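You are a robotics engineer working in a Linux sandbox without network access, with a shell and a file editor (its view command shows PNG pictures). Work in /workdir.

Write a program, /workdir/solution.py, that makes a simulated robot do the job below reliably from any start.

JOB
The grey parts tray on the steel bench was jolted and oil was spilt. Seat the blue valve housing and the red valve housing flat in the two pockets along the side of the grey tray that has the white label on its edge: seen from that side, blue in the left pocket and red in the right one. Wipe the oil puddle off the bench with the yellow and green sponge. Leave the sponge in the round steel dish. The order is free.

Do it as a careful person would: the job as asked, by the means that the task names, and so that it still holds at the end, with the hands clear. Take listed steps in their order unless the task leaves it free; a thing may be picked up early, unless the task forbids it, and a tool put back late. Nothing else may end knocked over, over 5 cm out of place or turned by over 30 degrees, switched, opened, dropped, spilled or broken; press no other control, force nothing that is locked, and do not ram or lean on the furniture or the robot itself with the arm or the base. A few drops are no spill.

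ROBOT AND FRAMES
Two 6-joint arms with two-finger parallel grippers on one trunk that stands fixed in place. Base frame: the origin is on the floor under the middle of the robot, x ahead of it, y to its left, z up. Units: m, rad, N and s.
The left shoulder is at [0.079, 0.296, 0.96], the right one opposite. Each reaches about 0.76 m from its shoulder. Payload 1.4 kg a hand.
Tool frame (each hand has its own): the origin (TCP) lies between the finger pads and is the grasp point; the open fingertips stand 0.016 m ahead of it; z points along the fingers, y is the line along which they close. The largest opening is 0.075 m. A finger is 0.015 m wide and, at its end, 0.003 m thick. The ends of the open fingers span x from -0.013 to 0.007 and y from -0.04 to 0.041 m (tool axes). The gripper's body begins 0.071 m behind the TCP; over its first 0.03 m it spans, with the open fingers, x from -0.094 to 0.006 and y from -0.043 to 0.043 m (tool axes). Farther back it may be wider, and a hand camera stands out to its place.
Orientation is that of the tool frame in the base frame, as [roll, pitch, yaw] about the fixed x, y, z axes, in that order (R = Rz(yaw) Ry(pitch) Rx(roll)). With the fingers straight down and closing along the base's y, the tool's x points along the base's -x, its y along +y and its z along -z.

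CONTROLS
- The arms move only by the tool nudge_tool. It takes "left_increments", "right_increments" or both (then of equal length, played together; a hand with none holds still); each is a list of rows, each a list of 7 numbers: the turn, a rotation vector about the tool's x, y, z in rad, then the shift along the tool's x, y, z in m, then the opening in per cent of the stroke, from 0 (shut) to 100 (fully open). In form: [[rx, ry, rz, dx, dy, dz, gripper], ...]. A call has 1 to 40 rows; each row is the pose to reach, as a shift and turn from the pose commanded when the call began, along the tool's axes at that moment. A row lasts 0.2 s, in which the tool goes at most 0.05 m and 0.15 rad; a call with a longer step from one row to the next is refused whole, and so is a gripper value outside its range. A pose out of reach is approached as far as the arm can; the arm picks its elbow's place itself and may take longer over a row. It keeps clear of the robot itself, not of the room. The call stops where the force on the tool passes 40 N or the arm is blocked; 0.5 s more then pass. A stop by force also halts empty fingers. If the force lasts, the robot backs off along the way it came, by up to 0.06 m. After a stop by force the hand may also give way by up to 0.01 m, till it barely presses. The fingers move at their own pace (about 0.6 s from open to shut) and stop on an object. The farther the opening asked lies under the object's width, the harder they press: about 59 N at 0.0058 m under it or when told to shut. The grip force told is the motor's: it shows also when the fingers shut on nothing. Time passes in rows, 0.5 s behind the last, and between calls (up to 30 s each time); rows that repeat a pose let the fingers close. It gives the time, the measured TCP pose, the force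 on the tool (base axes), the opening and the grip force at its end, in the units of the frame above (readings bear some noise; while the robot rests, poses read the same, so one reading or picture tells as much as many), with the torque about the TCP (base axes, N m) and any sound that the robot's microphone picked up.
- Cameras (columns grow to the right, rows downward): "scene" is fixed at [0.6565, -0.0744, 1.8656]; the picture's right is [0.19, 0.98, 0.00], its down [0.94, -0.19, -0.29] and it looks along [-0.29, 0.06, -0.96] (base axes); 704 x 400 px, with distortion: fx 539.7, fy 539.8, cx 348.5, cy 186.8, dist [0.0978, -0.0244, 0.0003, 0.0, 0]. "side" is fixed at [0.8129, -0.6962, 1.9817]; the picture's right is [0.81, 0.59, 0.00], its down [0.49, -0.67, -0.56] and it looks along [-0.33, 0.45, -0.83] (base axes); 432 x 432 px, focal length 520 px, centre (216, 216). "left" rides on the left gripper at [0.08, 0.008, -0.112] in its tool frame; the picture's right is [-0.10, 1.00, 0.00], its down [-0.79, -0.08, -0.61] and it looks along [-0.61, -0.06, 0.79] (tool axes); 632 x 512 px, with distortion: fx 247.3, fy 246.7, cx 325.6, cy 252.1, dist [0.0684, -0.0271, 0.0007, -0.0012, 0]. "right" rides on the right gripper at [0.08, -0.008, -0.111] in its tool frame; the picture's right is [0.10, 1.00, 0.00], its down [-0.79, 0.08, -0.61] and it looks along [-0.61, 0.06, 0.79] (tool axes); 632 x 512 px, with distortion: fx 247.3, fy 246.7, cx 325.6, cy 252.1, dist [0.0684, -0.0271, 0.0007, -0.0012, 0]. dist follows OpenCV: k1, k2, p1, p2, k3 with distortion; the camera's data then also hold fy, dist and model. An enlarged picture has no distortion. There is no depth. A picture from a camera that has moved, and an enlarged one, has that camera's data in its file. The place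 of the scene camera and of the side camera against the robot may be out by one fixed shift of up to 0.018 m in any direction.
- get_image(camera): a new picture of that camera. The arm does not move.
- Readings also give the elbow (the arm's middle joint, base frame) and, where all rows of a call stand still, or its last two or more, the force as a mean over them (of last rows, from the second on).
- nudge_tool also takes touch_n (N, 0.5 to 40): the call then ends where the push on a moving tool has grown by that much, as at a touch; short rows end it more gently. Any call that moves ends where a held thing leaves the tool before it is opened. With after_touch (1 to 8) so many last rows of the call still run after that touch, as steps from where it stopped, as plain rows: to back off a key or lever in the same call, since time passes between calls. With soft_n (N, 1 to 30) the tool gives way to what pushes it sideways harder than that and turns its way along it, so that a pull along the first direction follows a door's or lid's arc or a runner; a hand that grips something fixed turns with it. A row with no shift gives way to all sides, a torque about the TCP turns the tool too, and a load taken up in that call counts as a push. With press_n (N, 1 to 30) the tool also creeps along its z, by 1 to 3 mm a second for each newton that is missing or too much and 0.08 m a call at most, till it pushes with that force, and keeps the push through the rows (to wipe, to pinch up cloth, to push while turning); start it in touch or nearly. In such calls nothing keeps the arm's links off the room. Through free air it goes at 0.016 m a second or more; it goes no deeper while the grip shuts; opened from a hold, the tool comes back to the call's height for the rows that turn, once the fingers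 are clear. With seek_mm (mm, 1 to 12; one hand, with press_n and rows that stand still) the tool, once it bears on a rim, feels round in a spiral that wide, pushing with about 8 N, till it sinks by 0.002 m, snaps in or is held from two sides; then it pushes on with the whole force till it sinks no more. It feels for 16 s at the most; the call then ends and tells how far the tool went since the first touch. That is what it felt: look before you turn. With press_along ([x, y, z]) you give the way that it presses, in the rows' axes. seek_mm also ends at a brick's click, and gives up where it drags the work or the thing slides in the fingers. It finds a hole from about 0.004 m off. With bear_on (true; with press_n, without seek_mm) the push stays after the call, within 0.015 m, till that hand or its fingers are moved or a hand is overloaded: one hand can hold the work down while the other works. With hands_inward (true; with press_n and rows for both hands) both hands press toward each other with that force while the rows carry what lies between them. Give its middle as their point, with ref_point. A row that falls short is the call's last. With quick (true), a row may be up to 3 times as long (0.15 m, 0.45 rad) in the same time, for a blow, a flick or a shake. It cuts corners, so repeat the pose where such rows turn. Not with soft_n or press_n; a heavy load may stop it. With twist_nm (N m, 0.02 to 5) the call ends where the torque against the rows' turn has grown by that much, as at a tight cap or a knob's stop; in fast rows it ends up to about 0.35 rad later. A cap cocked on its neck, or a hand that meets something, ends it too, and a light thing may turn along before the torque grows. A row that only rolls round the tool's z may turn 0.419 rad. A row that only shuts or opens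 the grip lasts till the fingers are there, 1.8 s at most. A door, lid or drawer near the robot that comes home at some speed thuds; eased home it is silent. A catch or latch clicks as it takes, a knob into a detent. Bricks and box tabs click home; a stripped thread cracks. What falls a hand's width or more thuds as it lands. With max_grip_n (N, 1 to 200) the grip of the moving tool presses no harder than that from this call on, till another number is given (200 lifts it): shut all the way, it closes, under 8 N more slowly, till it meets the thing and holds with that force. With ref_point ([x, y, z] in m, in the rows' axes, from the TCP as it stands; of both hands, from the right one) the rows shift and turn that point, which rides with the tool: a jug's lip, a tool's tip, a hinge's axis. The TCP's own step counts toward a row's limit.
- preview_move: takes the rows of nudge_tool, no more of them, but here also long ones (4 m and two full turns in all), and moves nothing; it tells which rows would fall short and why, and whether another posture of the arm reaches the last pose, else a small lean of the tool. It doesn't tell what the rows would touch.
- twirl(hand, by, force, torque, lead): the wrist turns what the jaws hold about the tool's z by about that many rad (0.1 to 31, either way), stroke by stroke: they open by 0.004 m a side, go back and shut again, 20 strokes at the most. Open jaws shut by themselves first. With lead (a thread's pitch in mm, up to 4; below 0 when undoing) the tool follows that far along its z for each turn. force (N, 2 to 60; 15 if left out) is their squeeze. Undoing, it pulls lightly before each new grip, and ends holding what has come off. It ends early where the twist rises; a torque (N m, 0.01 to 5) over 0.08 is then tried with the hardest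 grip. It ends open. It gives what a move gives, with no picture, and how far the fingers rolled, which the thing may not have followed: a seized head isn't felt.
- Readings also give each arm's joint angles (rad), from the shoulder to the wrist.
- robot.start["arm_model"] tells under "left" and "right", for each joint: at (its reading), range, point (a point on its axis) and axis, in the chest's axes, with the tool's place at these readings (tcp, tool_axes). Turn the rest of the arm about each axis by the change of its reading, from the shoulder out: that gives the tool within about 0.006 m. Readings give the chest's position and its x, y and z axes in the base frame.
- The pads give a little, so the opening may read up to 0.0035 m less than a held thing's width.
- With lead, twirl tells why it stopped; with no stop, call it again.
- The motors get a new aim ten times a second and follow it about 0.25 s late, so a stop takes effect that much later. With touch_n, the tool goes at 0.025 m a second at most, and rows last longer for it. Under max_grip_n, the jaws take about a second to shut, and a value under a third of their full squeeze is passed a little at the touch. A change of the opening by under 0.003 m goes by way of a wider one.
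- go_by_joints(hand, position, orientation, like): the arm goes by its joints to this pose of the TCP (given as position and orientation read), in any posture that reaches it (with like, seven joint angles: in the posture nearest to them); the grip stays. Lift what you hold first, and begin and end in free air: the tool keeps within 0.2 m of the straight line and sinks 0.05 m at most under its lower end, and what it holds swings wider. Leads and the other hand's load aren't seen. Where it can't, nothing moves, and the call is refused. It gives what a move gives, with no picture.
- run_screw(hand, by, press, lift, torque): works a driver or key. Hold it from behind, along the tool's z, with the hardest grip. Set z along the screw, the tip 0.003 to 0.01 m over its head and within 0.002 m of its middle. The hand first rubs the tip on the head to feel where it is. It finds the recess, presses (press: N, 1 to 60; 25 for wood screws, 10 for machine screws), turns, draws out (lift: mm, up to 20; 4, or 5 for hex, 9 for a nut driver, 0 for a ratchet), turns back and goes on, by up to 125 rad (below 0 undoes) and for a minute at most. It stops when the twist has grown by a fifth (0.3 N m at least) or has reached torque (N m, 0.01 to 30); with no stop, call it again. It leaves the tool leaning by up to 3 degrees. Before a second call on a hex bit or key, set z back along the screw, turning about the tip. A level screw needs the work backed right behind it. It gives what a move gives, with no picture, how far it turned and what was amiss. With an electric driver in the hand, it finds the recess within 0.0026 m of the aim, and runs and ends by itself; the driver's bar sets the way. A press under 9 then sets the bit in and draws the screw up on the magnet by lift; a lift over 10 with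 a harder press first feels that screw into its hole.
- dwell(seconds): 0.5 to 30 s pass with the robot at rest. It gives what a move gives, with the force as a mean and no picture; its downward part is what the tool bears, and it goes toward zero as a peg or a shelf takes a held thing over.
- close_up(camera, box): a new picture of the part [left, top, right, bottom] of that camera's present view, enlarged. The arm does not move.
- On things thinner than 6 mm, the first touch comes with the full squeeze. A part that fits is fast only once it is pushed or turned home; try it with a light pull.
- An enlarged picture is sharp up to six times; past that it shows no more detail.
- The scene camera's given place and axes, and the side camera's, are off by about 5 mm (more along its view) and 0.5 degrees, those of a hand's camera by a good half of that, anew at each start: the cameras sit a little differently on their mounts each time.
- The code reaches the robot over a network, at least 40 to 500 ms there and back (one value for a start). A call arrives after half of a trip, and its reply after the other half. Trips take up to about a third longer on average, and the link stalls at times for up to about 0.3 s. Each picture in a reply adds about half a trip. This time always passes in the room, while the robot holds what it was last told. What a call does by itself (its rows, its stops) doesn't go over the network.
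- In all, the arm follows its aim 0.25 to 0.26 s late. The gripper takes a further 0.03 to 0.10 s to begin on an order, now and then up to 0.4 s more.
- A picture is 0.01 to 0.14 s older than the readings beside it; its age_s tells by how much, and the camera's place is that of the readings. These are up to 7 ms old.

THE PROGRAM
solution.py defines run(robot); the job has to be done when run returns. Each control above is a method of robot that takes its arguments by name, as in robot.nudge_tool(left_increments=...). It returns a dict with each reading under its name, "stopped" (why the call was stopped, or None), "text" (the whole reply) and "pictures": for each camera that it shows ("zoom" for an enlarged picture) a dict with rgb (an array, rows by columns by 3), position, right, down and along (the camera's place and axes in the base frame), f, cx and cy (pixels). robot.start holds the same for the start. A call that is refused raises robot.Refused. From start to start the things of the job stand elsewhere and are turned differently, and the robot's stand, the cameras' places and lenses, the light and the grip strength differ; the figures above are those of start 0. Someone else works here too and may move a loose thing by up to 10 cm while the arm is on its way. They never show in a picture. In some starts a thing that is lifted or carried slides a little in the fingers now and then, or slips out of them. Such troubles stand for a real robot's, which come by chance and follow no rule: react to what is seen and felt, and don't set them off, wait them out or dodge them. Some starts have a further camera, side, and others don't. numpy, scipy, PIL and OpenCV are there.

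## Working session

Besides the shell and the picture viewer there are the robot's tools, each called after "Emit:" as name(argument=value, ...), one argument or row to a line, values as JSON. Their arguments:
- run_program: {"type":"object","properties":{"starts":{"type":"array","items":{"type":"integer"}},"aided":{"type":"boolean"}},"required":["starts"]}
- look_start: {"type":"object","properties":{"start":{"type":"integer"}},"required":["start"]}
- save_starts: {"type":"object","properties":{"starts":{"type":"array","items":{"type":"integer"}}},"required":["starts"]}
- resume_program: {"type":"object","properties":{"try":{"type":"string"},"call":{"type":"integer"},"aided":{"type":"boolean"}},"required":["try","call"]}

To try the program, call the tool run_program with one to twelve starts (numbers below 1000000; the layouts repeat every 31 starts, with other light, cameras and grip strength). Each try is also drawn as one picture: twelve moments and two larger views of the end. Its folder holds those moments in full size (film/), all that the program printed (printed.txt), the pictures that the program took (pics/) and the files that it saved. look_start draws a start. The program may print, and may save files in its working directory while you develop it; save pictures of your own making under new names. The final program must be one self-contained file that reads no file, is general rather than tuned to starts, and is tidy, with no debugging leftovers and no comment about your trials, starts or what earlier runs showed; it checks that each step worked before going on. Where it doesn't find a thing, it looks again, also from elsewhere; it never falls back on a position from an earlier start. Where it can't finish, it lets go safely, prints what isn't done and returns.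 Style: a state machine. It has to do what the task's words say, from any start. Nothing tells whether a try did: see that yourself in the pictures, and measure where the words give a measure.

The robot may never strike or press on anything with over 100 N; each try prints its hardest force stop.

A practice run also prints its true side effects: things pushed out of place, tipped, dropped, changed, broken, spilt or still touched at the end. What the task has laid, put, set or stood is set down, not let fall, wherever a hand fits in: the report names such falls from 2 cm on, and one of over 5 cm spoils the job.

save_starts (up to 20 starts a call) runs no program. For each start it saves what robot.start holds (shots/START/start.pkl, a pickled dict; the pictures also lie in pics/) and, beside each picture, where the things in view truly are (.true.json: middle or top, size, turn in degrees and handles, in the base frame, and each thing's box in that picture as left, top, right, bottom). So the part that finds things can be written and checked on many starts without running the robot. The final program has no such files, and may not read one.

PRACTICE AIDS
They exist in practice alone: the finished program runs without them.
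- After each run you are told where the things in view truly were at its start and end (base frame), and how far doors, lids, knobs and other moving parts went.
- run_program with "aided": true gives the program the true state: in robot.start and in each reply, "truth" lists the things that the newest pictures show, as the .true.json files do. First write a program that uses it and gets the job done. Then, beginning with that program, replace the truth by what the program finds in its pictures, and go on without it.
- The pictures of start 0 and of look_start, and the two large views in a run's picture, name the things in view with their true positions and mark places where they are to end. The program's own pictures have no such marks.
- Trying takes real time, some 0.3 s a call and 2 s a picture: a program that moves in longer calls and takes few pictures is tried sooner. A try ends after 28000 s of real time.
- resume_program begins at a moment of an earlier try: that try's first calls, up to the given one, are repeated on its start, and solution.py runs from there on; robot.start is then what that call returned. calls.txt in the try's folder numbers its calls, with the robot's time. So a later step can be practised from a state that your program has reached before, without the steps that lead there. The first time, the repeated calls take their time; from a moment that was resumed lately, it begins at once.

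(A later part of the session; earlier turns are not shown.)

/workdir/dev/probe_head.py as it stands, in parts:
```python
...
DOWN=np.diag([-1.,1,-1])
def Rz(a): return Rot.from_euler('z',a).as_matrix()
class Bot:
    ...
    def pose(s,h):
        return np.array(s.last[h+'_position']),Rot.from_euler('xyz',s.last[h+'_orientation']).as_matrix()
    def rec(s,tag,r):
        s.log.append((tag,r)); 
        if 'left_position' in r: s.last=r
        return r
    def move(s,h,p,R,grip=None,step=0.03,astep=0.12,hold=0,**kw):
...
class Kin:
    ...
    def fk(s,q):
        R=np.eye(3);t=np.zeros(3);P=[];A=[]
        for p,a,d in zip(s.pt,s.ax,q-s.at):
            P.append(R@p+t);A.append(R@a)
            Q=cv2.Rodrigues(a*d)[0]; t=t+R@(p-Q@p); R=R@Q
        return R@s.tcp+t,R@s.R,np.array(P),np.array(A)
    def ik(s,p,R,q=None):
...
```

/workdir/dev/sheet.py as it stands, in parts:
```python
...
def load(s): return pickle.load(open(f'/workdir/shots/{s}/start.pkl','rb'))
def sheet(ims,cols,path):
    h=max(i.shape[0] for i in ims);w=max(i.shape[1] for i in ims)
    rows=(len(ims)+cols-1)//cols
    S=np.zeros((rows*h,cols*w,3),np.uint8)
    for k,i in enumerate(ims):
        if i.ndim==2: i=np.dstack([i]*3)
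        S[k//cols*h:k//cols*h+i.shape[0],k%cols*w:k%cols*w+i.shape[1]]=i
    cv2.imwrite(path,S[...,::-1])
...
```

Emit:
run_program(
  starts=[0,8],
)

```text
start 0: the program ran to its end; ended at 68 s after 61 calls; force stops 0; side effects: sponge was laid on the spill, not wiped over it; picture: runs/006_start0/film.png
truly, at the start (base frame, m): valve housing middle [0.395, 0.166, 0.811], turned 96.0 degrees; grey tray first pocket top [0.474, 0.377, 0.808], turned -90.0 degrees; valve housing middle [0.529, 0.125, 0.811], turned -106.0 degrees; grey tray second pocket top [0.474, 0.283, 0.808], turned -90.0 degrees; sponge middle [0.557, 0.019, 0.816]; screw dish top [0.523, -0.407, 0.814], turned -76.0 degrees; part tray middle [0.51, 0.33, 0.808], turned -90.0 degrees; valve housing middle [0.546, 0.283, 0.819], turned -90.0 degrees; valve housing middle [0.546, 0.377, 0.819], turned -90.0 degrees; part tray middle [0.712, 0.15, 0.808], turned -92.0 degrees
truly, at the end (base frame, m): valve housing middle [0.395, 0.166, 0.811], turned 96.0 degrees; grey tray first pocket top [0.474, 0.377, 0.808], turned -90.0 degrees; valve housing middle [0.529, 0.125, 0.811], turned -106.0 degrees; grey tray second pocket top [0.474, 0.283, 0.808], turned -90.0 degrees; sponge middle [0.557, 0.019, 0.816]; screw dish top [0.523, -0.407, 0.814], turned -76.0 degrees; part tray middle [0.51, 0.33, 0.808], turned -90.0 degrees; valve housing middle [0.546, 0.377, 0.819], turned -90.0 degrees; valve housing middle [0.546, 0.283, 0.819], turned -90.0 degrees; cell lamp switch middle [0.695, 0.532, 0.867], turned to 90.0 degrees (shut 0.0, open 90.0); start button middle [0.695, 0.582, 0.862], slid to -0.0 (shut 0.0, open 0.004); dust plug middle [0.748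, 0.209, 0.835], turned -92.0 degrees; reset button middle [0.695, 0.628, 0.862], slid to -0.0 (shut 0.0, open 0.004); valve housing middle [0.75, 0.196, 0.819], turned -92.0 degrees; part tray middle [0.712, 0.15, 0.808], turned -92.0 degrees; shuttle switch middle [0.695, 0.682, 0.867], turned to 0.0 degrees (shut 0.0, open 90.0)
truly, parts that move: cell lamp switch turns from 0 (shut) to 90 (open) degrees: 90 at the start, 90 to 90 on the way, 90 at the end; start button slides from 0 (shut) to 4 (open) mm: -0 at the start, -0 to -0 on the way, -0 at the end; reset button slides from 0 (shut) to 4 (open) mm: -0 at the start, -0 to -0 on the way, -0 at the end; shuttle switch turns from 0 (shut) to 90 (open) degrees: 0 at the start, 0 to 0 on the way, 0 at the end
 [-0.284, 0.686, 0.0, 1.361, 1.105, 1.574, 1.283]
cmd [ -1.   3. -52.] got [  0.    2.1 -56.7] diff [ 1.  -0.9 -4.7] F [1.8, 0.0, -1.2] [-0.284, 0.686, 0.0, 1.361, 1.105, 1.574, 1.283]
cmd [ -1.   4. -52.] got [ -0.3   3.2 -56.7] diff [ 0.7 -0.8 -4.7] F [0.7, 0.1, -1.1] [-0.288, 0.686, 0.0, 1.361, 1.105, 1.574, 1.283]
cmd [ -1.   5. -52.] got [ -0.4   3.7 -56.7] diff [ 0.6 -1.3 -4.7] F [-1.5, -1.3, -1.5] [-0.29, 0.686, 0.0, 1.36, 1.105, 1.574, 1.283]
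cmd [ -1.   4. -52.] got [ -0.5   4.3 -56.8] diff [ 0.5  0.3 -4.8] F [-1.0, -0.9, -1.5] [-0.29, 0.686, 0.0, 1.36, 1.105, 1.574, 1.281]
cmd [ -1.   3. -52.] got [  0.    2.9 -56.5] diff [ 1.  -0.1 -4.5] F [-2.3, -1.1, -2.0] [-0.288, 0.686, 0.0, 1.36, 1.105, 1.574, 1.283]
cmd [ -1.   2. -52.] got [  0.    3.3 -56.5] diff [ 1.   1.3 -4.5] F [1.1, 0.2, -0.2] [-0.288, 0.686, 0.0, 1.36, 1.105, 1.574, 1.283]
cmd [ -1.   1. -52.] got [  0.    2.1 -56.6] diff [ 1.   1.1 -4.6] F [1.7, 1.3, -0.2] [-0.284, 0.686, 0.0, 1.36, 1.105, 1.574, 1.283]
cmd [ -1.   0. -52.] got [  0.    2.2 -56.6] diff [ 1.   2.2 -4.6] F [3.2, 0.9, 0.1] [-0.286, 0.686, 0.0, 1.36, 1.105, 1.574, 1.283]
cmd [ -1.  -1. -52.] got [  0.1   1.8 -56.6] diff [ 1.1  2.8 -4.6] F [3.9, 2.8, 0.2] [-0.284, 0.686, 0.0, 1.361, 1.105, 1.574, 1.285]
cmd [ -1.  -1. -12.] got [ -1.6   0.4 -21.4] diff [-0.6  1.4 -9.4] F [1.4, 1.0, -1.7] [-0.283, 0.661, 0.0, 1.26, 1.239, 1.574, 1.286]
   dwell 49.3 [0.471, 0.376, 0.9003] [-0.7, 0.0, -1.4]
   dwell 50.5 [0.4711, 0.3759, 0.9004] [0.8, 0.6, -1.3]
cmd [ -1.  -1. -52.] got [  2.4   1.6 -47. ] diff [3.4 2.6 5. ] F [-0.3, 0.0, 1.4] [-0.283, 0.665, 0.0, 1.358, 1.108, 1.574, 1.286]
   dwell 55.5 [0.475, 0.3771, 0.8746] [0.2, 0.0, 1.7]
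   dwell 56.7 [0.4749, 0.377, 0.8745] [-0.3, 1.3, 0.9]
cmd [ -1.  -1. -12.] got [ -1.9   0.6 -21.6] diff [-0.9  1.6 -9.6] F [-2.2, -1.5, -3.4] [-0.283, 0.661, 0.0, 1.26, 1.241, 1.574, 1.286]
   dwell 58.9 [0.4709, 0.3763, 0.9002] [0.2, 1.0, -2.1]
   dwell 60.0 [0.4709, 0.3763, 0.9003] [0.1, -0.6, -3.0]
cmd [ -1.  -1. -52.] got [  2.2   1.7 -47. ] diff [3.2 2.7 5. ] F [0.8, -0.1, 1.6] [-0.283, 0.661, 0.0, 1.36, 1.107, 1.574, 1.286]
   dwell 63.2 [0.4747, 0.3772, 0.8746] [0.7, 0.7, 1.4]
   dwell 64.4 [0.4747, 0.3771, 0.8745] [1.7, 0.7, 1.0]
cmd [ -1.  -1. -52.] got [  1.7   1.4 -48.2] diff [2.7 2.4 3.8] F [1.3, 0.9, 2.3] [-0.283, 0.665, 0.0, 1.361, 1.107, 1.574, 1.286]
cmd [ -1.  -1. -52.] got [  1.7   1.3 -48.3] diff [2.7 2.3 3.7] F [0.3, -0.2, 1.6] [-0.283, 0.665, 0.0, 1.361, 1.107, 1.574, 1.286]

start 8: the program ran to its end; ended at 63 s after 61 calls; force stops 0; side effects: sponge was laid on the spill, not wiped over it; picture: runs/006_start8/film.png
truly, at the start (base frame, m): valve housing middle [0.397, 0.137, 0.811], turned -7.0 degrees; grey tray first pocket top [0.474, 0.377, 0.808], turned -90.0 degrees; valve housing middle [0.592, 0.144, 0.811], turned 0.0 degrees; grey tray second pocket top [0.474, 0.283, 0.808], turned -90.0 degrees; sponge middle [0.435, 0.053, 0.816]; screw dish top [0.468, -0.318, 0.814], turned 172.0 degrees; part tray middle [0.51, 0.33, 0.808], turned -90.0 degrees; valve housing middle [0.546, 0.283, 0.819], turned -90.0 degrees; valve housing middle [0.546, 0.377, 0.819], turned -90.0 degrees; steel parts dish middle [0.468, -0.318, 0.821], turned 172.0 degrees
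truly, at the end (base frame, m): valve housing middle [0.397, 0.137, 0.811], turned -7.0 degrees; grey tray first pocket top [0.474, 0.377, 0.808], turned -90.0 degrees; valve housing middle [0.592, 0.144, 0.811], turned 0.0 degrees; grey tray second pocket top [0.474, 0.283, 0.808], turned -90.0 degrees; sponge middle [0.435, 0.053, 0.816]; screw dish top [0.468, -0.318, 0.814], turned 172.0 degrees; part tray middle [0.51, 0.33, 0.808], turned -90.0 degrees; valve housing middle [0.546, 0.377, 0.819], turned -90.0 degrees; valve housing middle [0.546, 0.283, 0.819], turned -90.0 degrees; cell lamp switch middle [0.695, 0.532, 0.867], turned to 90.0 degrees (shut 0.0, open 90.0); start button middle [0.695, 0.582, 0.862], slid to -0.0 (shut 0.0, open 0.004); dust plug middle [0.748, 0.209, 0.835], turned -92.0 degrees; valve housing middle [0.75, 0.196, 0.819], turned -92.0 degrees; part tray middle [0.712, 0.15, 0.808], turned -92.0 degrees; reset button middle [0.695, 0.628, 0.862], slid to -0.0 (shut 0.0, open 0.004); dust plug middle [0.745, 0.115, 0.835], turned -92.0 degrees
truly, parts that move: cell lamp switch turns from 0 (shut) to 90 (open) degrees: 90 at the start, 90 to 90 on the way, 90 at the end; start button slides from 0 (shut) to 4 (open) mm: -0 at the start, -0 to -0 on the way, -0 at the end; reset button slides from 0 (shut) to 4 (open) mm: -0 at the start, -0 to -0 on the way, -0 at the end; shuttle switch turns from 0 (shut) to 90 (open) degrees: 0 at the start, 0 to 0 on the way, 0 at the end
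, -0.3] [-0.288, 0.679, 0.0, 1.365, 1.101, 1.569, 1.281]
cmd [ -1.   3. -52.] got [  1.    2.3 -54.5] diff [ 2.  -0.7 -2.5] F [1.1, -0.8, -0.5] [-0.288, 0.679, 0.0, 1.365, 1.101, 1.569, 1.281]
cmd [ -1.   4. -52.] got [  1.    3.5 -54.6] diff [ 2.  -0.5 -2.6] F [1.2, 0.0, 0.2] [-0.291, 0.679, 0.0, 1.365, 1.101, 1.571, 1.279]
cmd [ -1.   5. -52.] got [  1.    3.6 -54.6] diff [ 2.  -1.4 -2.6] F [0.9, -0.5, 0.4] [-0.291, 0.679, 0.0, 1.365, 1.101, 1.571, 1.279]
cmd [ -1.   4. -52.] got [  1.    3.6 -54.5] diff [ 2.  -0.4 -2.5] F [1.6, 0.2, 0.2] [-0.291, 0.679, 0.0, 1.365, 1.101, 1.571, 1.279]
cmd [ -1.   3. -52.] got [  1.1   3.3 -54.5] diff [ 2.1  0.3 -2.5] F [0.4, 0.1, 0.3] [-0.29, 0.679, 0.0, 1.365, 1.101, 1.571, 1.279]
cmd [ -1.   2. -52.] got [  1.4   2.6 -54.2] diff [ 2.4  0.6 -2.2] F [1.1, -0.7, 0.4] [-0.29, 0.679, 0.0, 1.365, 1.101, 1.569, 1.281]
cmd [ -1.   1. -52.] got [  1.7   2.1 -54.2] diff [ 2.7  1.1 -2.2] F [3.6, 1.3, -0.2] [-0.288, 0.679, 0.0, 1.365, 1.1, 1.569, 1.281]
cmd [ -1.   0. -52.] got [  1.6   2.  -54.3] diff [ 2.6  2.  -2.3] F [3.0, 1.1, 0.7] [-0.288, 0.679, 0.0, 1.365, 1.1, 1.569, 1.281]
cmd [ -1.  -1. -52.] got [  0.9   1.2 -55.9] diff [ 1.9  2.2 -3.9] F [3.9, 2.2, -0.3] [-0.286, 0.679, 0.0, 1.372, 1.096, 1.569, 1.281]
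cmd [ -1.  -1. -12.] got [ -0.5   0.4 -21.8] diff [ 0.5  1.4 -9.8] F [-0.3, 0.3, -2.9] [-0.284, 0.66, 0.0, 1.267, 1.232, 1.569, 1.283]
   dwell 44.8 [0.4709, 0.3765, 0.8997] [-0.4, -0.2, -3.0]
   dwell 45.8 [0.471, 0.3765, 0.8998] [0.5, 0.6, -2.9]
cmd [ -1.  -1. -52.] got [  1.8   0.7 -49.3] diff [2.8 1.7 2.7] F [1.0, 0.3, 0.9] [-0.284, 0.663, 0.0, 1.37, 1.1, 1.569, 1.283]
   dwell 50.6 [0.4731, 0.3767, 0.8722] [2.0, 0.5, 0.6]
   dwell 51.7 [0.473, 0.3767, 0.8722] [0.6, 0.6, 0.5]
cmd [ -1.  -1. -12.] got [ -2.1   1.  -23.9] diff [ -1.1   2.  -11.9] F [-0.5, -0.4, -2.1] [-0.288, 0.656, 0.0, 1.279, 1.225, 1.569, 1.281]
   dwell 53.8 [0.4694, 0.377, 0.8977] [0.5, 0.4, -1.2]
   dwell 54.9 [0.4694, 0.377, 0.8978] [0.0, -0.5, -2.0]
cmd [ -1.  -1. -52.] got [  2.3   1.2 -49.1] diff [3.3 2.2 2.9] F [1.6, -1.5, 1.8] [-0.284, 0.66, 0.0, 1.374, 1.094, 1.569, 1.283]
   dwell 57.9 [0.4735, 0.3772, 0.8723] [1.9, 1.6, 2.4]
   dwell 59.0 [0.4735, 0.3772, 0.8722] [1.1, 0.8, 1.2]
cmd [ -1.  -1. -52.] got [  2.1   1.1 -49.4] diff [3.1 2.1 2.6] F [0.7, 0.8, 1.4] [-0.284, 0.66, 0.0, 1.374, 1.094, 1.569, 1.283]
cmd [ -1.  -1. -52.] got [  2.    1.1 -49.5] diff [3.  2.1 2.5] F [0.6, 0.4, 1.0] [-0.284, 0.66, 0.0, 1.374, 1.094, 1.569, 1.283]
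```

```bash
cd /workdir; cut -c1-175 runs/006_start0/printed.txt | head -44
```

```text
left t 3.4 err mm [-1.5 -1.6  1.6] deg [ 0.2296  0.0901 -0.4815] F [-5.4, -1.7, -1.8] open 0.075 0.1 None []
   dwell 4.6 [0.4725, 0.3753, 0.9217] [-4.3, -1.9, -1.0]
   dwell 5.8 [0.4726, 0.3754, 0.9217] [-4.0, -1.2, -1.2]
   dwell 6.9 [0.4726, 0.3755, 0.9217] [-4.7, -1.3, -1.7]
cmd [  0.   0. -40.] got [  3.    0.3 -35.6] diff [3.  0.3 4.4] F [4.9, 2.3, 2.2] [-0.279, 0.658, 0.0, 1.323, 1.15, 1.574, 1.283]
   dwell 9.1 [0.4749, 0.376, 0.8847] [0.4, -0.5, 0.5]
   dwell 10.3 [0.4748, 0.376, 0.8847] [-0.7, -0.2, 0.8]
   dwell 11.5 [0.4748, 0.3761, 0.8846] [-0.6, 0.2, 1.9]
cmd [  0.   0. -43.] got [  2.8   0.8 -38.1] diff [2.8 0.8 4.9] F [-0.3, 0.1, 1.3] [-0.281, 0.66, 0.0, 1.33, 1.14, 1.574, 1.283]
cmd [  0.   0. -46.] got [  2.7   1.  -41.2] diff [2.7 1.  4.8] F [-0.2, 0.5, 1.2] [-0.281, 0.661, 0.0, 1.339, 1.129, 1.574, 1.283]
cmd [  0.   0. -49.] got [  3.1   1.3 -44.8] diff [3.1 1.3 4.2] F [4.2, 0.8, 2.2] [-0.281, 0.667, 0.0, 1.344, 1.121, 1.574, 1.281]
cmd [  0.   0. -52.] got [  3.1   0.7 -47.6] diff [3.1 0.7 4.4] F [2.1, 0.0, 1.3] [-0.281, 0.668, 0.0, 1.353, 1.11, 1.574, 1.283]
   dwell 16.1 [0.4755, 0.3764, 0.8739] [0.2, 0.0, 1.6]
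cmd [  0.   0. -50.] got [  2.8   0.8 -47.8] diff [2.8 0.8 2.2] F [-2.4, -1.6, 1.1] [-0.281, 0.668, 0.0, 1.353, 1.11, 1.574, 1.283]
cmd [  0.   0. -48.] got [  1.6   1.  -47.6] diff [1.6 1.  0.4] F [-3.8, -1.2, -1.4] [-0.281, 0.668, 0.0, 1.353, 1.115, 1.574, 1.283]
cmd [  0.   0. -46.] got [  0.9   0.6 -46.8] diff [ 0.9  0.6 -0.8] F [-3.0, -2.4, -0.8] [-0.281, 0.668, 0.0, 1.349, 1.122, 1.574, 1.283]
cmd [  0.   0. -44.] got [  0.2   0.4 -46.4] diff [ 0.2  0.4 -2.4] F [-2.6, -0.9, -1.2] [-0.281, 0.668, 0.0, 1.349, 1.126, 1.574, 1.283]
cmd [  0.   0. -42.] got [ -0.1   0.2 -45.2] diff [-0.1  0.2 -3.2] F [-3.0, -1.3, -0.4] [-0.281, 0.668, 0.0, 1.344, 1.134, 1.574, 1.283]
cmd [  0.   0. -40.] got [  1.6   0.8 -42.2] diff [ 1.6  0.8 -2.2] F [-1.8, -0.7, -1.2] [-0.281, 0.668, 0.0, 1.33, 1.141, 1.574, 1.283]
cmd [  0.   0. -42.] got [  1.4   0.6 -42.2] diff [ 1.4  0.6 -0.2] F [-2.7, -0.7, -0.6] [-0.281, 0.668, 0.0, 1.33, 1.143, 1.574, 1.283]
cmd [  0.   0. -44.] got [  2.7   1.  -42.6] diff [2.7 1.  1.4] F [0.9, 0.4, 1.1] [-0.281, 0.668, 0.0, 1.332, 1.136, 1.574, 1.283]
cmd [  0.   0. -46.] got [  3.2   0.6 -43.8] diff [3.2 0.6 2.2] F [-4.2, -1.2, 0.6] [-0.281, 0.67, 0.0, 1.335, 1.129, 1.574, 1.283]
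cmd [  0.   0. -48.] got [  4.    1.4 -44. ] diff [4.  1.4 4. ] F [0.2, -0.4, 1.7] [-0.281, 0.67, 0.0, 1.337, 1.124, 1.574, 1.283]
cmd [  0.   0. -50.] got [  3.1   1.3 -46.3] diff [3.1 1.3 3.7] F [1.1, 0.6, 1.7] [-0.281, 0.668, 0.0, 1.346, 1.117, 1.574, 1.283]
cmd [  0.   0. -52.] got [  3.4   0.3 -48.1] diff [3.4 0.3 3.9] F [3.9, 1.2, 0.4] [-0.279, 0.67, 0.0, 1.351, 1.11, 1.574, 1.283]
cmd [  1.   0. -52.] got [  2.4   0.9 -49.6] diff [1.4 0.9 2.4] F [-3.9, -2.1, 0.4] [-0.281, 0.674, 0.0, 1.353, 1.11, 1.574, 1.283]
cmd [  2.   0. -52.] got [  2.6   0.9 -51.3] diff [0.6 0.9 0.7] F [-4.6, -0.9, -0.7] [-0.281, 0.679, 0.0, 1.351, 1.11, 1.574, 1.283]
cmd [  3.   0. -52.] got [  3.8   1.1 -50.9] diff [0.8 1.1 1.1] F [-5.6, -1.7, -0.4] [-0.281, 0.682, 0.0, 1.344, 1.112, 1.574, 1.283]
cmd [  4.   0. -52.] got [  5.1   1.5 -51.7] diff [1.1 1.5 0.3] F [-4.7, -2.4, -0.2] [-0.281, 0.688, 0.0, 1.337, 1.112, 1.574, 1.283]
cmd [  5.   0. -52.] got [  5.2   1.5 -51.7] diff [0.2 1.5 0.3] F [-4.6, 0.2, -1.0] [-0.281, 0.688, 0.0, 1.337, 1.112, 1.574, 1.283]
cmd [  4.   0. -52.] got [  5.2   1.5 -51.6] diff [1.2 1.5 0.4] F [-2.4, -0.1, 0.3] [-0.281, 0.688, 0.0, 1.337, 1.112, 1.574, 1.285]
cmd [  3.   0. -52.] got [  5.2   1.5 -51.7] diff [2.2 1.5 0.3] F [-2.6, 0.6, 0.6] [-0.281, 0.688, 0.0, 1.337, 1.112, 1.574, 1.285]
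cmd [  2.   0. -52.] got [  5.2   1.6 -51.5] diff [3.2 1.6 0.5] F [2.3, 0.8, 1.6] [-0.281, 0.688, 0.0, 1.337, 1.112, 1.574, 1.285]
cmd [  1.   0. -52.] got [  3.8   1.1 -52.7] diff [ 2.8  1.1 -0.7] F [6.1, 1.9, 0.6] [-0.281, 0.686, 0.0, 1.344, 1.112, 1.574, 1.283]
cmd [  0.   0. -52.] got [  1.4   1.  -55. ] diff [ 1.4  1.  -3. ] F [4.6, 1.0, 1.0] [-0.283, 0.686, 0.0, 1.353, 1.108, 1.574, 1.283]
cmd [ -1.   0. -52.] got [  0.3   0.7 -56.7] diff [ 1.3  0.7 -4.7] F [4.0, 1.3, 0.2] [-0.281, 0.686, 0.0, 1.361, 1.105, 1.574, 1.283]
cmd [ -1.   1. -52.] got [  0.2   1.2 -56.7] diff [ 1.2  0.2 -4.7] F [2.5, 0.6, -0.7] [-0.283, 0.686, 0.0, 1.361, 1.105, 1.574, 1.283]
cmd [ -1.   2. -52.] got [ -0.1   2.  -56.8] diff [ 0.9  0.  -4.8] F [0.3, -0.4, -0.4] [-0.284, 0.686, 0.0, 1.361, 1.105, 1.574, 1.283]
cmd [ -1.   3. -52.] got [  0.    2.1 -56.7] diff [ 1.  -0.9 -4.7] F [1.8, 0.0, -1.2] [-0.284, 0.686, 0.0, 1.361, 1.105, 1.574, 1.283]
cmd [ -1.   4. -52.] got [ -0.3   3.2 -56.7] diff [ 0.7 -0.8 -4.7] F [0.7, 0.1, -1.1] [-0.288, 0.686, 0.0, 1.361, 1.105, 1.574, 1.283]
cmd [ -1.   5. -52.] got [ -0.4   3.7 -56.7] diff [ 0.6 -1.3 -4.7] F [-1.5, -1.3, -1.5] [-0.29, 0.686, 0.0, 1.36, 1.105, 1.574, 1.283]
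cmd [ -1.   4. -52.] got [ -0.5   4.3 -56.8] diff [ 0.5  0.3 -4.8] F [-1.0, -0.9, -1.5] [-0.29, 0.686, 0.0, 1.36, 1.105, 1.574, 1.281]
cmd [ -1.   3. -52.] got [  0.    2.9 -56.5] diff [ 1.  -0.1 -4.5] F [-2.3, -1.1, -2.0] [-0.288, 0.686, 0.0, 1.36, 1.105, 1.574, 1.283]
cmd [ -1.   2. -52.] got [  0.    3.3 -56.5] diff [ 1.   1.3 -4.5] F [1.1, 0.2, -0.2] [-0.288, 0.686, 0.0, 1.36, 1.105, 1.574, 1.283]
```

```bash
cd /workdir; cat dev/probe_head.py > solution.py; cat >> solution.py <<'E'
def run(robot):
    b=Bot(robot)
    for h,sg in(('left',1),('right',-1)):
        K=Kin(robot.start,h)
        for p,R in(([0.43,0.33*sg,0.92],Rz(1.57*sg)@DOWN),([0.55,0.14*sg,0.92],Rot.from_euler('y',-0.4).as_matrix()@DOWN)):
            b.move(h,p,R); q0=K.ik(*b.pose(h)); qc=q0.copy(); S=[]
            print('model err',(K.fk(np.array(b.last[h+'_joint angles'])[[0,1,3,4,5,6]])[0]-b.pose(h)[0])*1000)
            pat=np.array([1,1,-1,1,1,1])
            for d,n in((0.04,1),(-0.04,2),(0.04,2),(-0.04,8),(0.04,8)):
                p0,R0=K.fk(qc)[:2]; qn=q0+d*pat; rows=[]
                for k in range(1,n+1):
                    p1,R1=K.fk(qc+(qn-qc)*k/n)[:2]; rows.append([float(x) for x in(*Rot.from_matrix(R0.T@R1).as_rotvec(),*(R0.T@(p1-p0)),100)])
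                b.rec('n',robot.nudge_tool(**{h+'_increments':rows})); qc=qn
                S.append((qc-K.ik(*b.pose(h),qc))*pat*1000)
            print('   band',((S[2]-S[1])/2).round(1),((S[4]-S[3])/2).round(1))
        b.move(h,[0.22,0.48*sg,1.0],Rz(0.8*sg)@DOWN)
E
```

```text
(no output)
```

Emit:
run_program(
  starts=[0,8,5,12],
  aided=true,
)

```text
start 0: the program ran to its end; ended at 53 s after 26 calls; force stops 0; side effects: sponge was laid on the spill, not wiped over it; picture: runs/007_start0/film.png
truly, at the start (base frame, m): valve housing middle [0.395, 0.166, 0.811], turned 96.0 degrees; grey tray first pocket top [0.474, 0.377, 0.808], turned -90.0 degrees; valve housing middle [0.529, 0.125, 0.811], turned -106.0 degrees; grey tray second pocket top [0.474, 0.283, 0.808], turned -90.0 degrees; sponge middle [0.557, 0.019, 0.816]; screw dish top [0.523, -0.407, 0.814], turned -76.0 degrees; part tray middle [0.51, 0.33, 0.808], turned -90.0 degrees; valve housing middle [0.546, 0.283, 0.819], turned -90.0 degrees; valve housing middle [0.546, 0.377, 0.819], turned -90.0 degrees; part tray middle [0.712, 0.15, 0.808], turned -92.0 degrees
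truly, at the end (base frame, m): valve housing middle [0.395, 0.166, 0.811], turned 96.0 degrees; grey tray first pocket top [0.474, 0.377, 0.808], turned -90.0 degrees; valve housing middle [0.529, 0.125, 0.811], turned -106.0 degrees; grey tray second pocket top [0.474, 0.283, 0.808], turned -90.0 degrees; sponge middle [0.557, 0.019, 0.816]; screw dish top [0.523, -0.407, 0.814], turned -76.0 degrees; steel parts dish middle [0.523, -0.407, 0.821], turned -76.0 degrees; part tray middle [0.51, 0.33, 0.808], turned -90.0 degrees; valve housing middle [0.546, 0.377, 0.819], turned -90.0 degrees; valve housing middle [0.546, 0.283, 0.819], turned -90.0 degrees
truly, parts that move: cell lamp switch turns from 0 (shut) to 90 (open) degrees: 90 at the start, 90 to 90 on the way, 90 at the end; start button slides from 0 (shut) to 4 (open) mm: -0 at the start, -0 to -0 on the way, -0 at the end; reset button slides from 0 (shut) to 4 (open) mm: -0 at the start, -0 to -0 on the way, -0 at the end; tools drawer slides from 0 (shut) to 400 (open) mm: 0 at the start, 0 to 0 on the way, 0 at the end; spares drawer slides from 0 (shut) to 400 (open) mm: 0 at the start, 0 to 0 on the way, 0 at the end
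left t 3.5 err mm [-1.7 -1.7  1.6] deg [ 0.2302  0.2047 -0.4813] F [-3.4, -1.4, -1.4] open 0.075 0.1 None []
model err [ 0.1316  0.2442 -0.5188]
   band [ 2.2 11.2  7.   1.2  5.3  3.1] [ 4.5 13.4  8.7  5.4  7.7  8.7]
left t 14.5 err mm [1.4 2.7 1.1] deg [0.2944 0.1167 0.9606] F [-13.8, 5.0, -3.5] open 0.075 0.2 None []
model err [0.1894 0.2543 0.0682]
   band [ 1.5 15.5  6.3  4.5  4.9  2.6] [ 3.2 14.5  5.8  4.7  6.2  4.1]
left t 26.5 err mm [-2.  -2.4 -0.3] deg [0.4197 0.598  0.1478] F [-1.5, -2.8, -3.5] open 0.075 0.0 None []
right t 30.0 err mm [-3.   1.4  1.7] deg [-0.1148  0.0332  0.6536] F [-9.0, 0.7, -2.6] open 0.075 0.0 None []
model err [-0.1568  0.0137  0.1894]
   band [ 4.9 12.8  8.9  4.7  7.   5.5] [5.5 8.8 3.3 2.1 4.9 4.9]
right t 41.1 err mm [ 0.5 -0.9  1. ] deg [-0.1896  0.0005 -0.4006] F [-13.1, -5.3, -3.9] open 0.075 0.1 None []
model err [ 0.1038 -0.1417  0.2288]
   band [ 2.3 19.   9.5 10.1  5.7  2.6] [ 6.  15.9  7.1  7.  10.2  5.5]
right t 52.7 err mm [-1.4  4.6  1.6] deg [-0.7862  0.4822 -0.1503] F [-3.4, 4.7, -3.5] open 0.075 0.1 None []

start 8: the program ran to its end; ended at 50 s after 26 calls; force stops 0; side effects: sponge was laid on the spill, not wiped over it; picture: runs/007_start8/film.png
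truly, at the start (base frame, m): valve housing middle [0.397, 0.137, 0.811], turned -7.0 degrees; grey tray first pocket top [0.474, 0.377, 0.808], turned -90.0 degrees; valve housing middle [0.592, 0.144, 0.811], turned 0.0 degrees; grey tray second pocket top [0.474, 0.283, 0.808], turned -90.0 degrees; sponge middle [0.435, 0.053, 0.816]; screw dish top [0.468, -0.318, 0.814], turned 172.0 degrees; part tray middle [0.51, 0.33, 0.808], turned -90.0 degrees; valve housing middle [0.546, 0.283, 0.819], turned -90.0 degrees; valve housing middle [0.546, 0.377, 0.819], turned -90.0 degrees; steel parts dish middle [0.468, -0.318, 0.821], turned 172.0 degrees
truly, at the end (base frame, m): valve housing middle [0.397, 0.137, 0.811], turned -7.0 degrees; grey tray first pocket top [0.474, 0.377, 0.808], turned -90.0 degrees; valve housing middle [0.592, 0.144, 0.811], turned 0.0 degrees; grey tray second pocket top [0.474, 0.283, 0.808], turned -90.0 degrees; sponge middle [0.435, 0.053, 0.816]; screw dish top [0.468, -0.318, 0.814], turned 172.0 degrees; steel parts dish middle [0.468, -0.318, 0.821], turned 172.0 degrees; part tray middle [0.51, 0.33, 0.808], turned -90.0 degrees; valve housing middle [0.546, 0.377, 0.819], turned -90.0 degrees; valve housing middle [0.546, 0.283, 0.819], turned -90.0 degrees
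truly, parts that move: cell lamp switch turns from 0 (shut) to 90 (open) degrees: 90 at the start, 90 to 90 on the way, 90 at the end; start button slides from 0 (shut) to 4 (open) mm: -0 at the start, -0 to -0 on the way, -0 at the end; tools drawer slides from 0 (shut) to 400 (open) mm: 0 at the start, 0 to 0 on the way, 0 at the end
left t 3.4 err mm [-3.3 -1.3  1. ] deg [-0.1724 -0.0903 -0.5389] F [-3.6, -0.1, 0.2] open 0.075 0.1 None []
model err [0.0437 0.0086 0.0615]
   band [ 4.1 12.6  8.6  2.3  8.3  6. ] [ 4.9 10.6  7.1  5.4  9.2  7.9]
left t 13.9 err mm [-0.4  2.9 -1. ] deg [0.559  0.0044 1.1297] F [-7.9, 2.7, -1.9] open 0.075 0.0 None []
model err [-0.3645 -0.3074  0.3693]
   band [ 0.4 16.3  4.9  3.4  7.4  4.8] [ 1.7 15.7  9.1  6.9  4.3  5.4]
left t 25.1 err mm [-1.2 -3.6 -0.1] deg [0.7065 0.3217 0.6087] F [-1.7, -4.5, -1.7] open 0.075 0.1 None []
right t 28.5 err mm [-0.9  2.2  3.8] deg [-0.0004  0.0913  0.3671] F [-4.8, 1.3, -1.1] open 0.075 0.0 None []
model err [-0.5049  0.0301  0.1341]
   band [ 5.1 12.2 13.3  8.4  7.6  5.4] [ 4.7 11.4  9.   6.3 10.1  4.7]
right t 38.9 err mm [ 1.3 -1.9  0.9] deg [-0.5579  0.3467 -0.8416] F [-11.0, -4.4, -2.0] open 0.075 0.1 None []
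model err [-0.3164  0.2342 -0.1139]
   band [ 4.7 16.1  7.6  6.5  6.1  8.9] [ 7.4 18.9 16.9 11.9  9.   7.6]
right t 50.0 err mm [-1.3  8.6  3.2] deg [-0.9914  0.2849 -0.3817] F [-3.1, 4.2, -3.2] open 0.075 0.1 None []

start 5: the program ran to its end; ended at 56 s after 26 calls; force stops 0; side effects: sponge was laid on the spill, not wiped over it; picture: runs/007_start5/film.png
truly, at the start (base frame, m): valve housing middle [0.447, 0.097, 0.811], turned 36.0 degrees; grey tray first pocket top [0.474, 0.327, 0.808], turned -90.0 degrees; valve housing middle [0.58, 0.088, 0.811], turned -167.0 degrees; grey tray second pocket top [0.474, 0.233, 0.808], turned -90.0 degrees; sponge middle [0.466, -0.027, 0.816]; screw dish top [0.516, -0.407, 0.814], turned 167.0 degrees; part tray middle [0.51, 0.28, 0.808], turned -90.0 degrees; valve housing middle [0.546, 0.233, 0.819], turned -90.0 degrees; valve housing middle [0.546, 0.327, 0.819], turned -90.0 degrees
truly, at the end (base frame, m): valve housing middle [0.447, 0.097, 0.811], turned 36.0 degrees; grey tray first pocket top [0.474, 0.327, 0.808], turned -90.0 degrees; valve housing middle [0.58, 0.088, 0.811], turned -167.0 degrees; grey tray second pocket top [0.474, 0.233, 0.808], turned -90.0 degrees; sponge middle [0.466, -0.027, 0.816]; screw dish top [0.516, -0.407, 0.814], turned 167.0 degrees; steel parts dish middle [0.516, -0.407, 0.821], turned 167.0 degrees; part tray middle [0.51, 0.28, 0.808], turned -90.0 degrees; valve housing middle [0.546, 0.327, 0.819], turned -90.0 degrees
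truly, parts that move: cell lamp switch turns from 0 (shut) to 90 (open) degrees: 90 at the start, 90 to 90 on the way, 90 at the end; start button slides from 0 (shut) to 4 (open) mm: -0 at the start, -0 to -0 on the way, -0 at the end; reset button slides from 0 (shut) to 4 (open) mm: -0 at the start, -0 to -0 on the way, -0 at the end; shuttle switch turns from 0 (shut) to 90 (open) degrees: 0 at the start, 0 to 0 on the way, 0 at the end; tools drawer slides from 0 (shut) to 400 (open) mm: 0 at the start, 0 to 0 on the way, 0 at the end; spares drawer slides from 0 (shut) to 400 (open) mm: 0 at the start, 0 to 0 on the way, 0 at the end
left t 3.5 err mm [-5.1 -1.   2.2] deg [-0.1138  0.2635 -0.2528] F [-6.1, -1.6, -1.6] open 0.075 0.1 None []
model err [ 0.0585 -0.3119  0.067 ]
   band [ 3.9 11.7  9.3  5.   5.8  4.4] [4.5 9.1 3.5 0.2 6.7 7. ]
left t 15.4 err mm [-0.9  3.6  0.8] deg [0.4531 0.2307 0.5685] F [-10.5, 3.7, -2.8] open 0.075 0.2 None []
model err [-0.5728 -0.2978 -0.4322]
   band [ 0.9 17.  12.8  7.1  6.4  4.1] [ 3.4 14.8  5.   5.   6.6  3.6]
left t 27.8 err mm [-1.4 -3.5  0.7] deg [1.0768 0.0433 0.3828] F [-2.0, -2.2, -1.2] open 0.075 0.0 None []
right t 31.4 err mm [-4.1  0.8  2. ] deg [-0.1159  0.32    0.3668] F [-5.6, 0.5, -1.4] open 0.075 0.2 None []
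model err [ 0.1413 -0.1463 -0.0316]
   band [ 2.2 12.2  7.5  3.   4.5  3. ] [ 5.1 12.2  6.8  2.8  5.1  7.4]
right t 43.2 err mm [ 0.4 -1.9  0.2] deg [-0.4526  0.2316 -0.7977] F [-8.3, -2.8, -2.0] open 0.075 0.0 None []
model err [-0.0061  0.0502 -0.2158]
   band [ 2.8 18.2  1.3  4.7  5.9  3.4] [ 4.6 20.7 17.7 13.7  7.8  9.1]
right t 55.7 err mm [-1.2  7.3  2.4] deg [-0.7065  0.3999 -0.1501] F [-2.7, 4.3, -4.3] open 0.075 0.1 None []

start 12: the program ran to its end; ended at 56 s after 26 calls; force stops 0; side effects: sponge was laid on the spill, not wiped over it; picture: runs/007_start12/film.png
truly, at the start (base frame, m): valve housing middle [0.449, 0.1, 0.811], turned -9.0 degrees; grey tray first pocket top [0.474, 0.327, 0.808], turned -90.0 degrees; valve housing middle [0.536, 0.1, 0.811], turned -12.0 degrees; grey tray second pocket top [0.474, 0.233, 0.808], turned -90.0 degrees; sponge middle [0.618, -0.081, 0.816]; screw dish top [0.491, -0.351, 0.814], turned 166.0 degrees; part tray middle [0.51, 0.28, 0.808], turned -90.0 degrees; valve housing middle [0.546, 0.233, 0.819], turned -90.0 degrees; valve housing middle [0.546, 0.327, 0.819], turned -90.0 degrees; steel parts dish middle [0.491, -0.351, 0.821], turned 166.0 degrees
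truly, at the end (base frame, m): valve housing middle [0.449, 0.1, 0.811], turned -9.0 degrees; grey tray first pocket top [0.474, 0.327, 0.808], turned -90.0 degrees; valve housing middle [0.536, 0.1, 0.811], turned -12.0 degrees; grey tray second pocket top [0.474, 0.233, 0.808], turned -90.0 degrees; sponge middle [0.618, -0.081, 0.816]; screw dish top [0.491, -0.351, 0.814], turned 166.0 degrees; steel parts dish middle [0.491, -0.351, 0.821], turned 166.0 degrees; part tray middle [0.51, 0.28, 0.808], turned -90.0 degrees; valve housing middle [0.546, 0.327, 0.819], turned -90.0 degrees; valve housing middle [0.546, 0.233, 0.819], turned -90.0 degrees
truly, parts that move: cell lamp switch turns from 0 (shut) to 90 (open) degrees: 90 at the start, 90 to 90 on the way, 90 at the end; start button slides from 0 (shut) to 4 (open) mm: -0 at the start, -0 to -0 on the way, -0 at the end; reset button slides from 0 (shut) to 4 (open) mm: -0 at the start, -0 to -0 on the way, -0 at the end; tools drawer slides from 0 (shut) to 400 (open) mm: 0 at the start, 0 to 0 on the way, 0 at the end; spares drawer slides from 0 (shut) to 400 (open) mm: 0 at the start, 0 to 0 on the way, 0 at the end
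left t 3.5 err mm [-1.3  0.   3.2] deg [ 0.3432 -0.0935 -0.6539] F [-7.1, -2.5, -2.2] open 0.0749 0.0 None []
model err [-0.1404 -0.2605  0.2208]
   band [3.5 9.  7.  5.6 4.1 3.4] [ 7.1 11.6  7.4  4.7  7.   6.9]
left t 15.3 err mm [-1.3 -0.1 -1.5] deg [0.5594 0.2293 0.2586] F [-12.3, 4.7, -2.7] open 0.0749 0.1 None []
model err [-0.3839  0.1585 -0.2631]
   band [ 1.5 15.7  4.3  3.7  3.6  2.6] [ 3.8 14.6  4.6  3.2  3.   2.6]
left t 27.8 err mm [-0.1 -3.5 -1.6] deg [ 0.4687  0.071  -0.0797] F [-2.2, -3.1, -1.7] open 0.0749 0.1 None []
right t 31.3 err mm [-4.6  1.1  3.1] deg [-0.1163  0.2049  0.8826] F [-6.5, 1.5, -1.9] open 0.0749 0.0 None []
model err [-0.2981  0.1727 -0.3186]
   band [2.8 9.6 5.3 3.5 5.5 3.3] [ 5.9 12.8  7.   2.6  8.6  9.5]
right t 43.1 err mm [ 3.2 -3.  -2.7] deg [-0.5583  0.2321 -0.8421] F [-11.0, -4.4, -2.9] open 0.0749 0.1 None []
model err [-0.2663 -0.4124 -0.4811]
   band [ 0.7 15.4  5.9  2.8  8.   5.2] [ 6.4 19.7 11.3  9.8  7.8  8.1]
right t 55.5 err mm [-1.4  3.2  2.5] deg [-0.6988  0.886  -0.1474] F [-2.5, 4.1, -2.8] open 0.0749 0.0 None []
```

```bash
cd /workdir; cat > dev/fing.py <<'E'
import sys; sys.path.insert(0,'/workdir/dev')
from base import *; from sheet import *
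ims=[]
for h in('left','right'):
    A=np.array([load(s)['pictures'][h]['rgb'] for s in range(40)]).astype(np.float32)
    m=np.median(A,0); ims.append(cv2.resize(np.clip((m[190:450,120:560]/255)**0.6*255,0,255).astype(np.uint8),None,fx=3,fy=3,interpolation=cv2.INTER_CUBIC))
    for s in range(4):
        d=load(s);p=d['pictures'][h];R=Rot.from_euler('xyz',d[h+'_orientation']).as_matrix()
        print(h,R.T@(p['position']-d[h+'_position']),R.T@p['right'],R.T@p['along'])
sheet(ims,1,'view/a.png')
E
python3 dev/fing.py
```

```text
left [ 0.0798  0.0074 -0.1116] [-0.0992  0.995  -0.0006] [-0.6107 -0.0603  0.7896]
left [ 0.0804  0.0076 -0.1116] [-0.098   0.9952 -0.0001] [-0.61   -0.0601  0.7901]
left [ 0.0802  0.0082 -0.1113] [-0.0976  0.9952  0.    ] [-0.6084 -0.0597  0.7914]
left [ 0.0803  0.0079 -0.1118] [-0.099   0.995   0.0008] [-0.608  -0.0612  0.7915]
right [ 0.0801 -0.0075 -0.1109] [ 0.0962  0.9954 -0.0012] [-0.6104  0.0599  0.7899]
right [ 0.0798 -0.0076 -0.1111] [ 0.0973  0.9952 -0.0023] [-0.6092  0.0614  0.7906]
right [ 0.078  -0.0085 -0.1083] [ 0.0976  0.9953 -0.0014] [-0.6095  0.0609  0.7905]
right [ 0.08   -0.0078 -0.1109] [0.0972 0.9953 0.0014] [-0.6087  0.0584  0.7912]
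```

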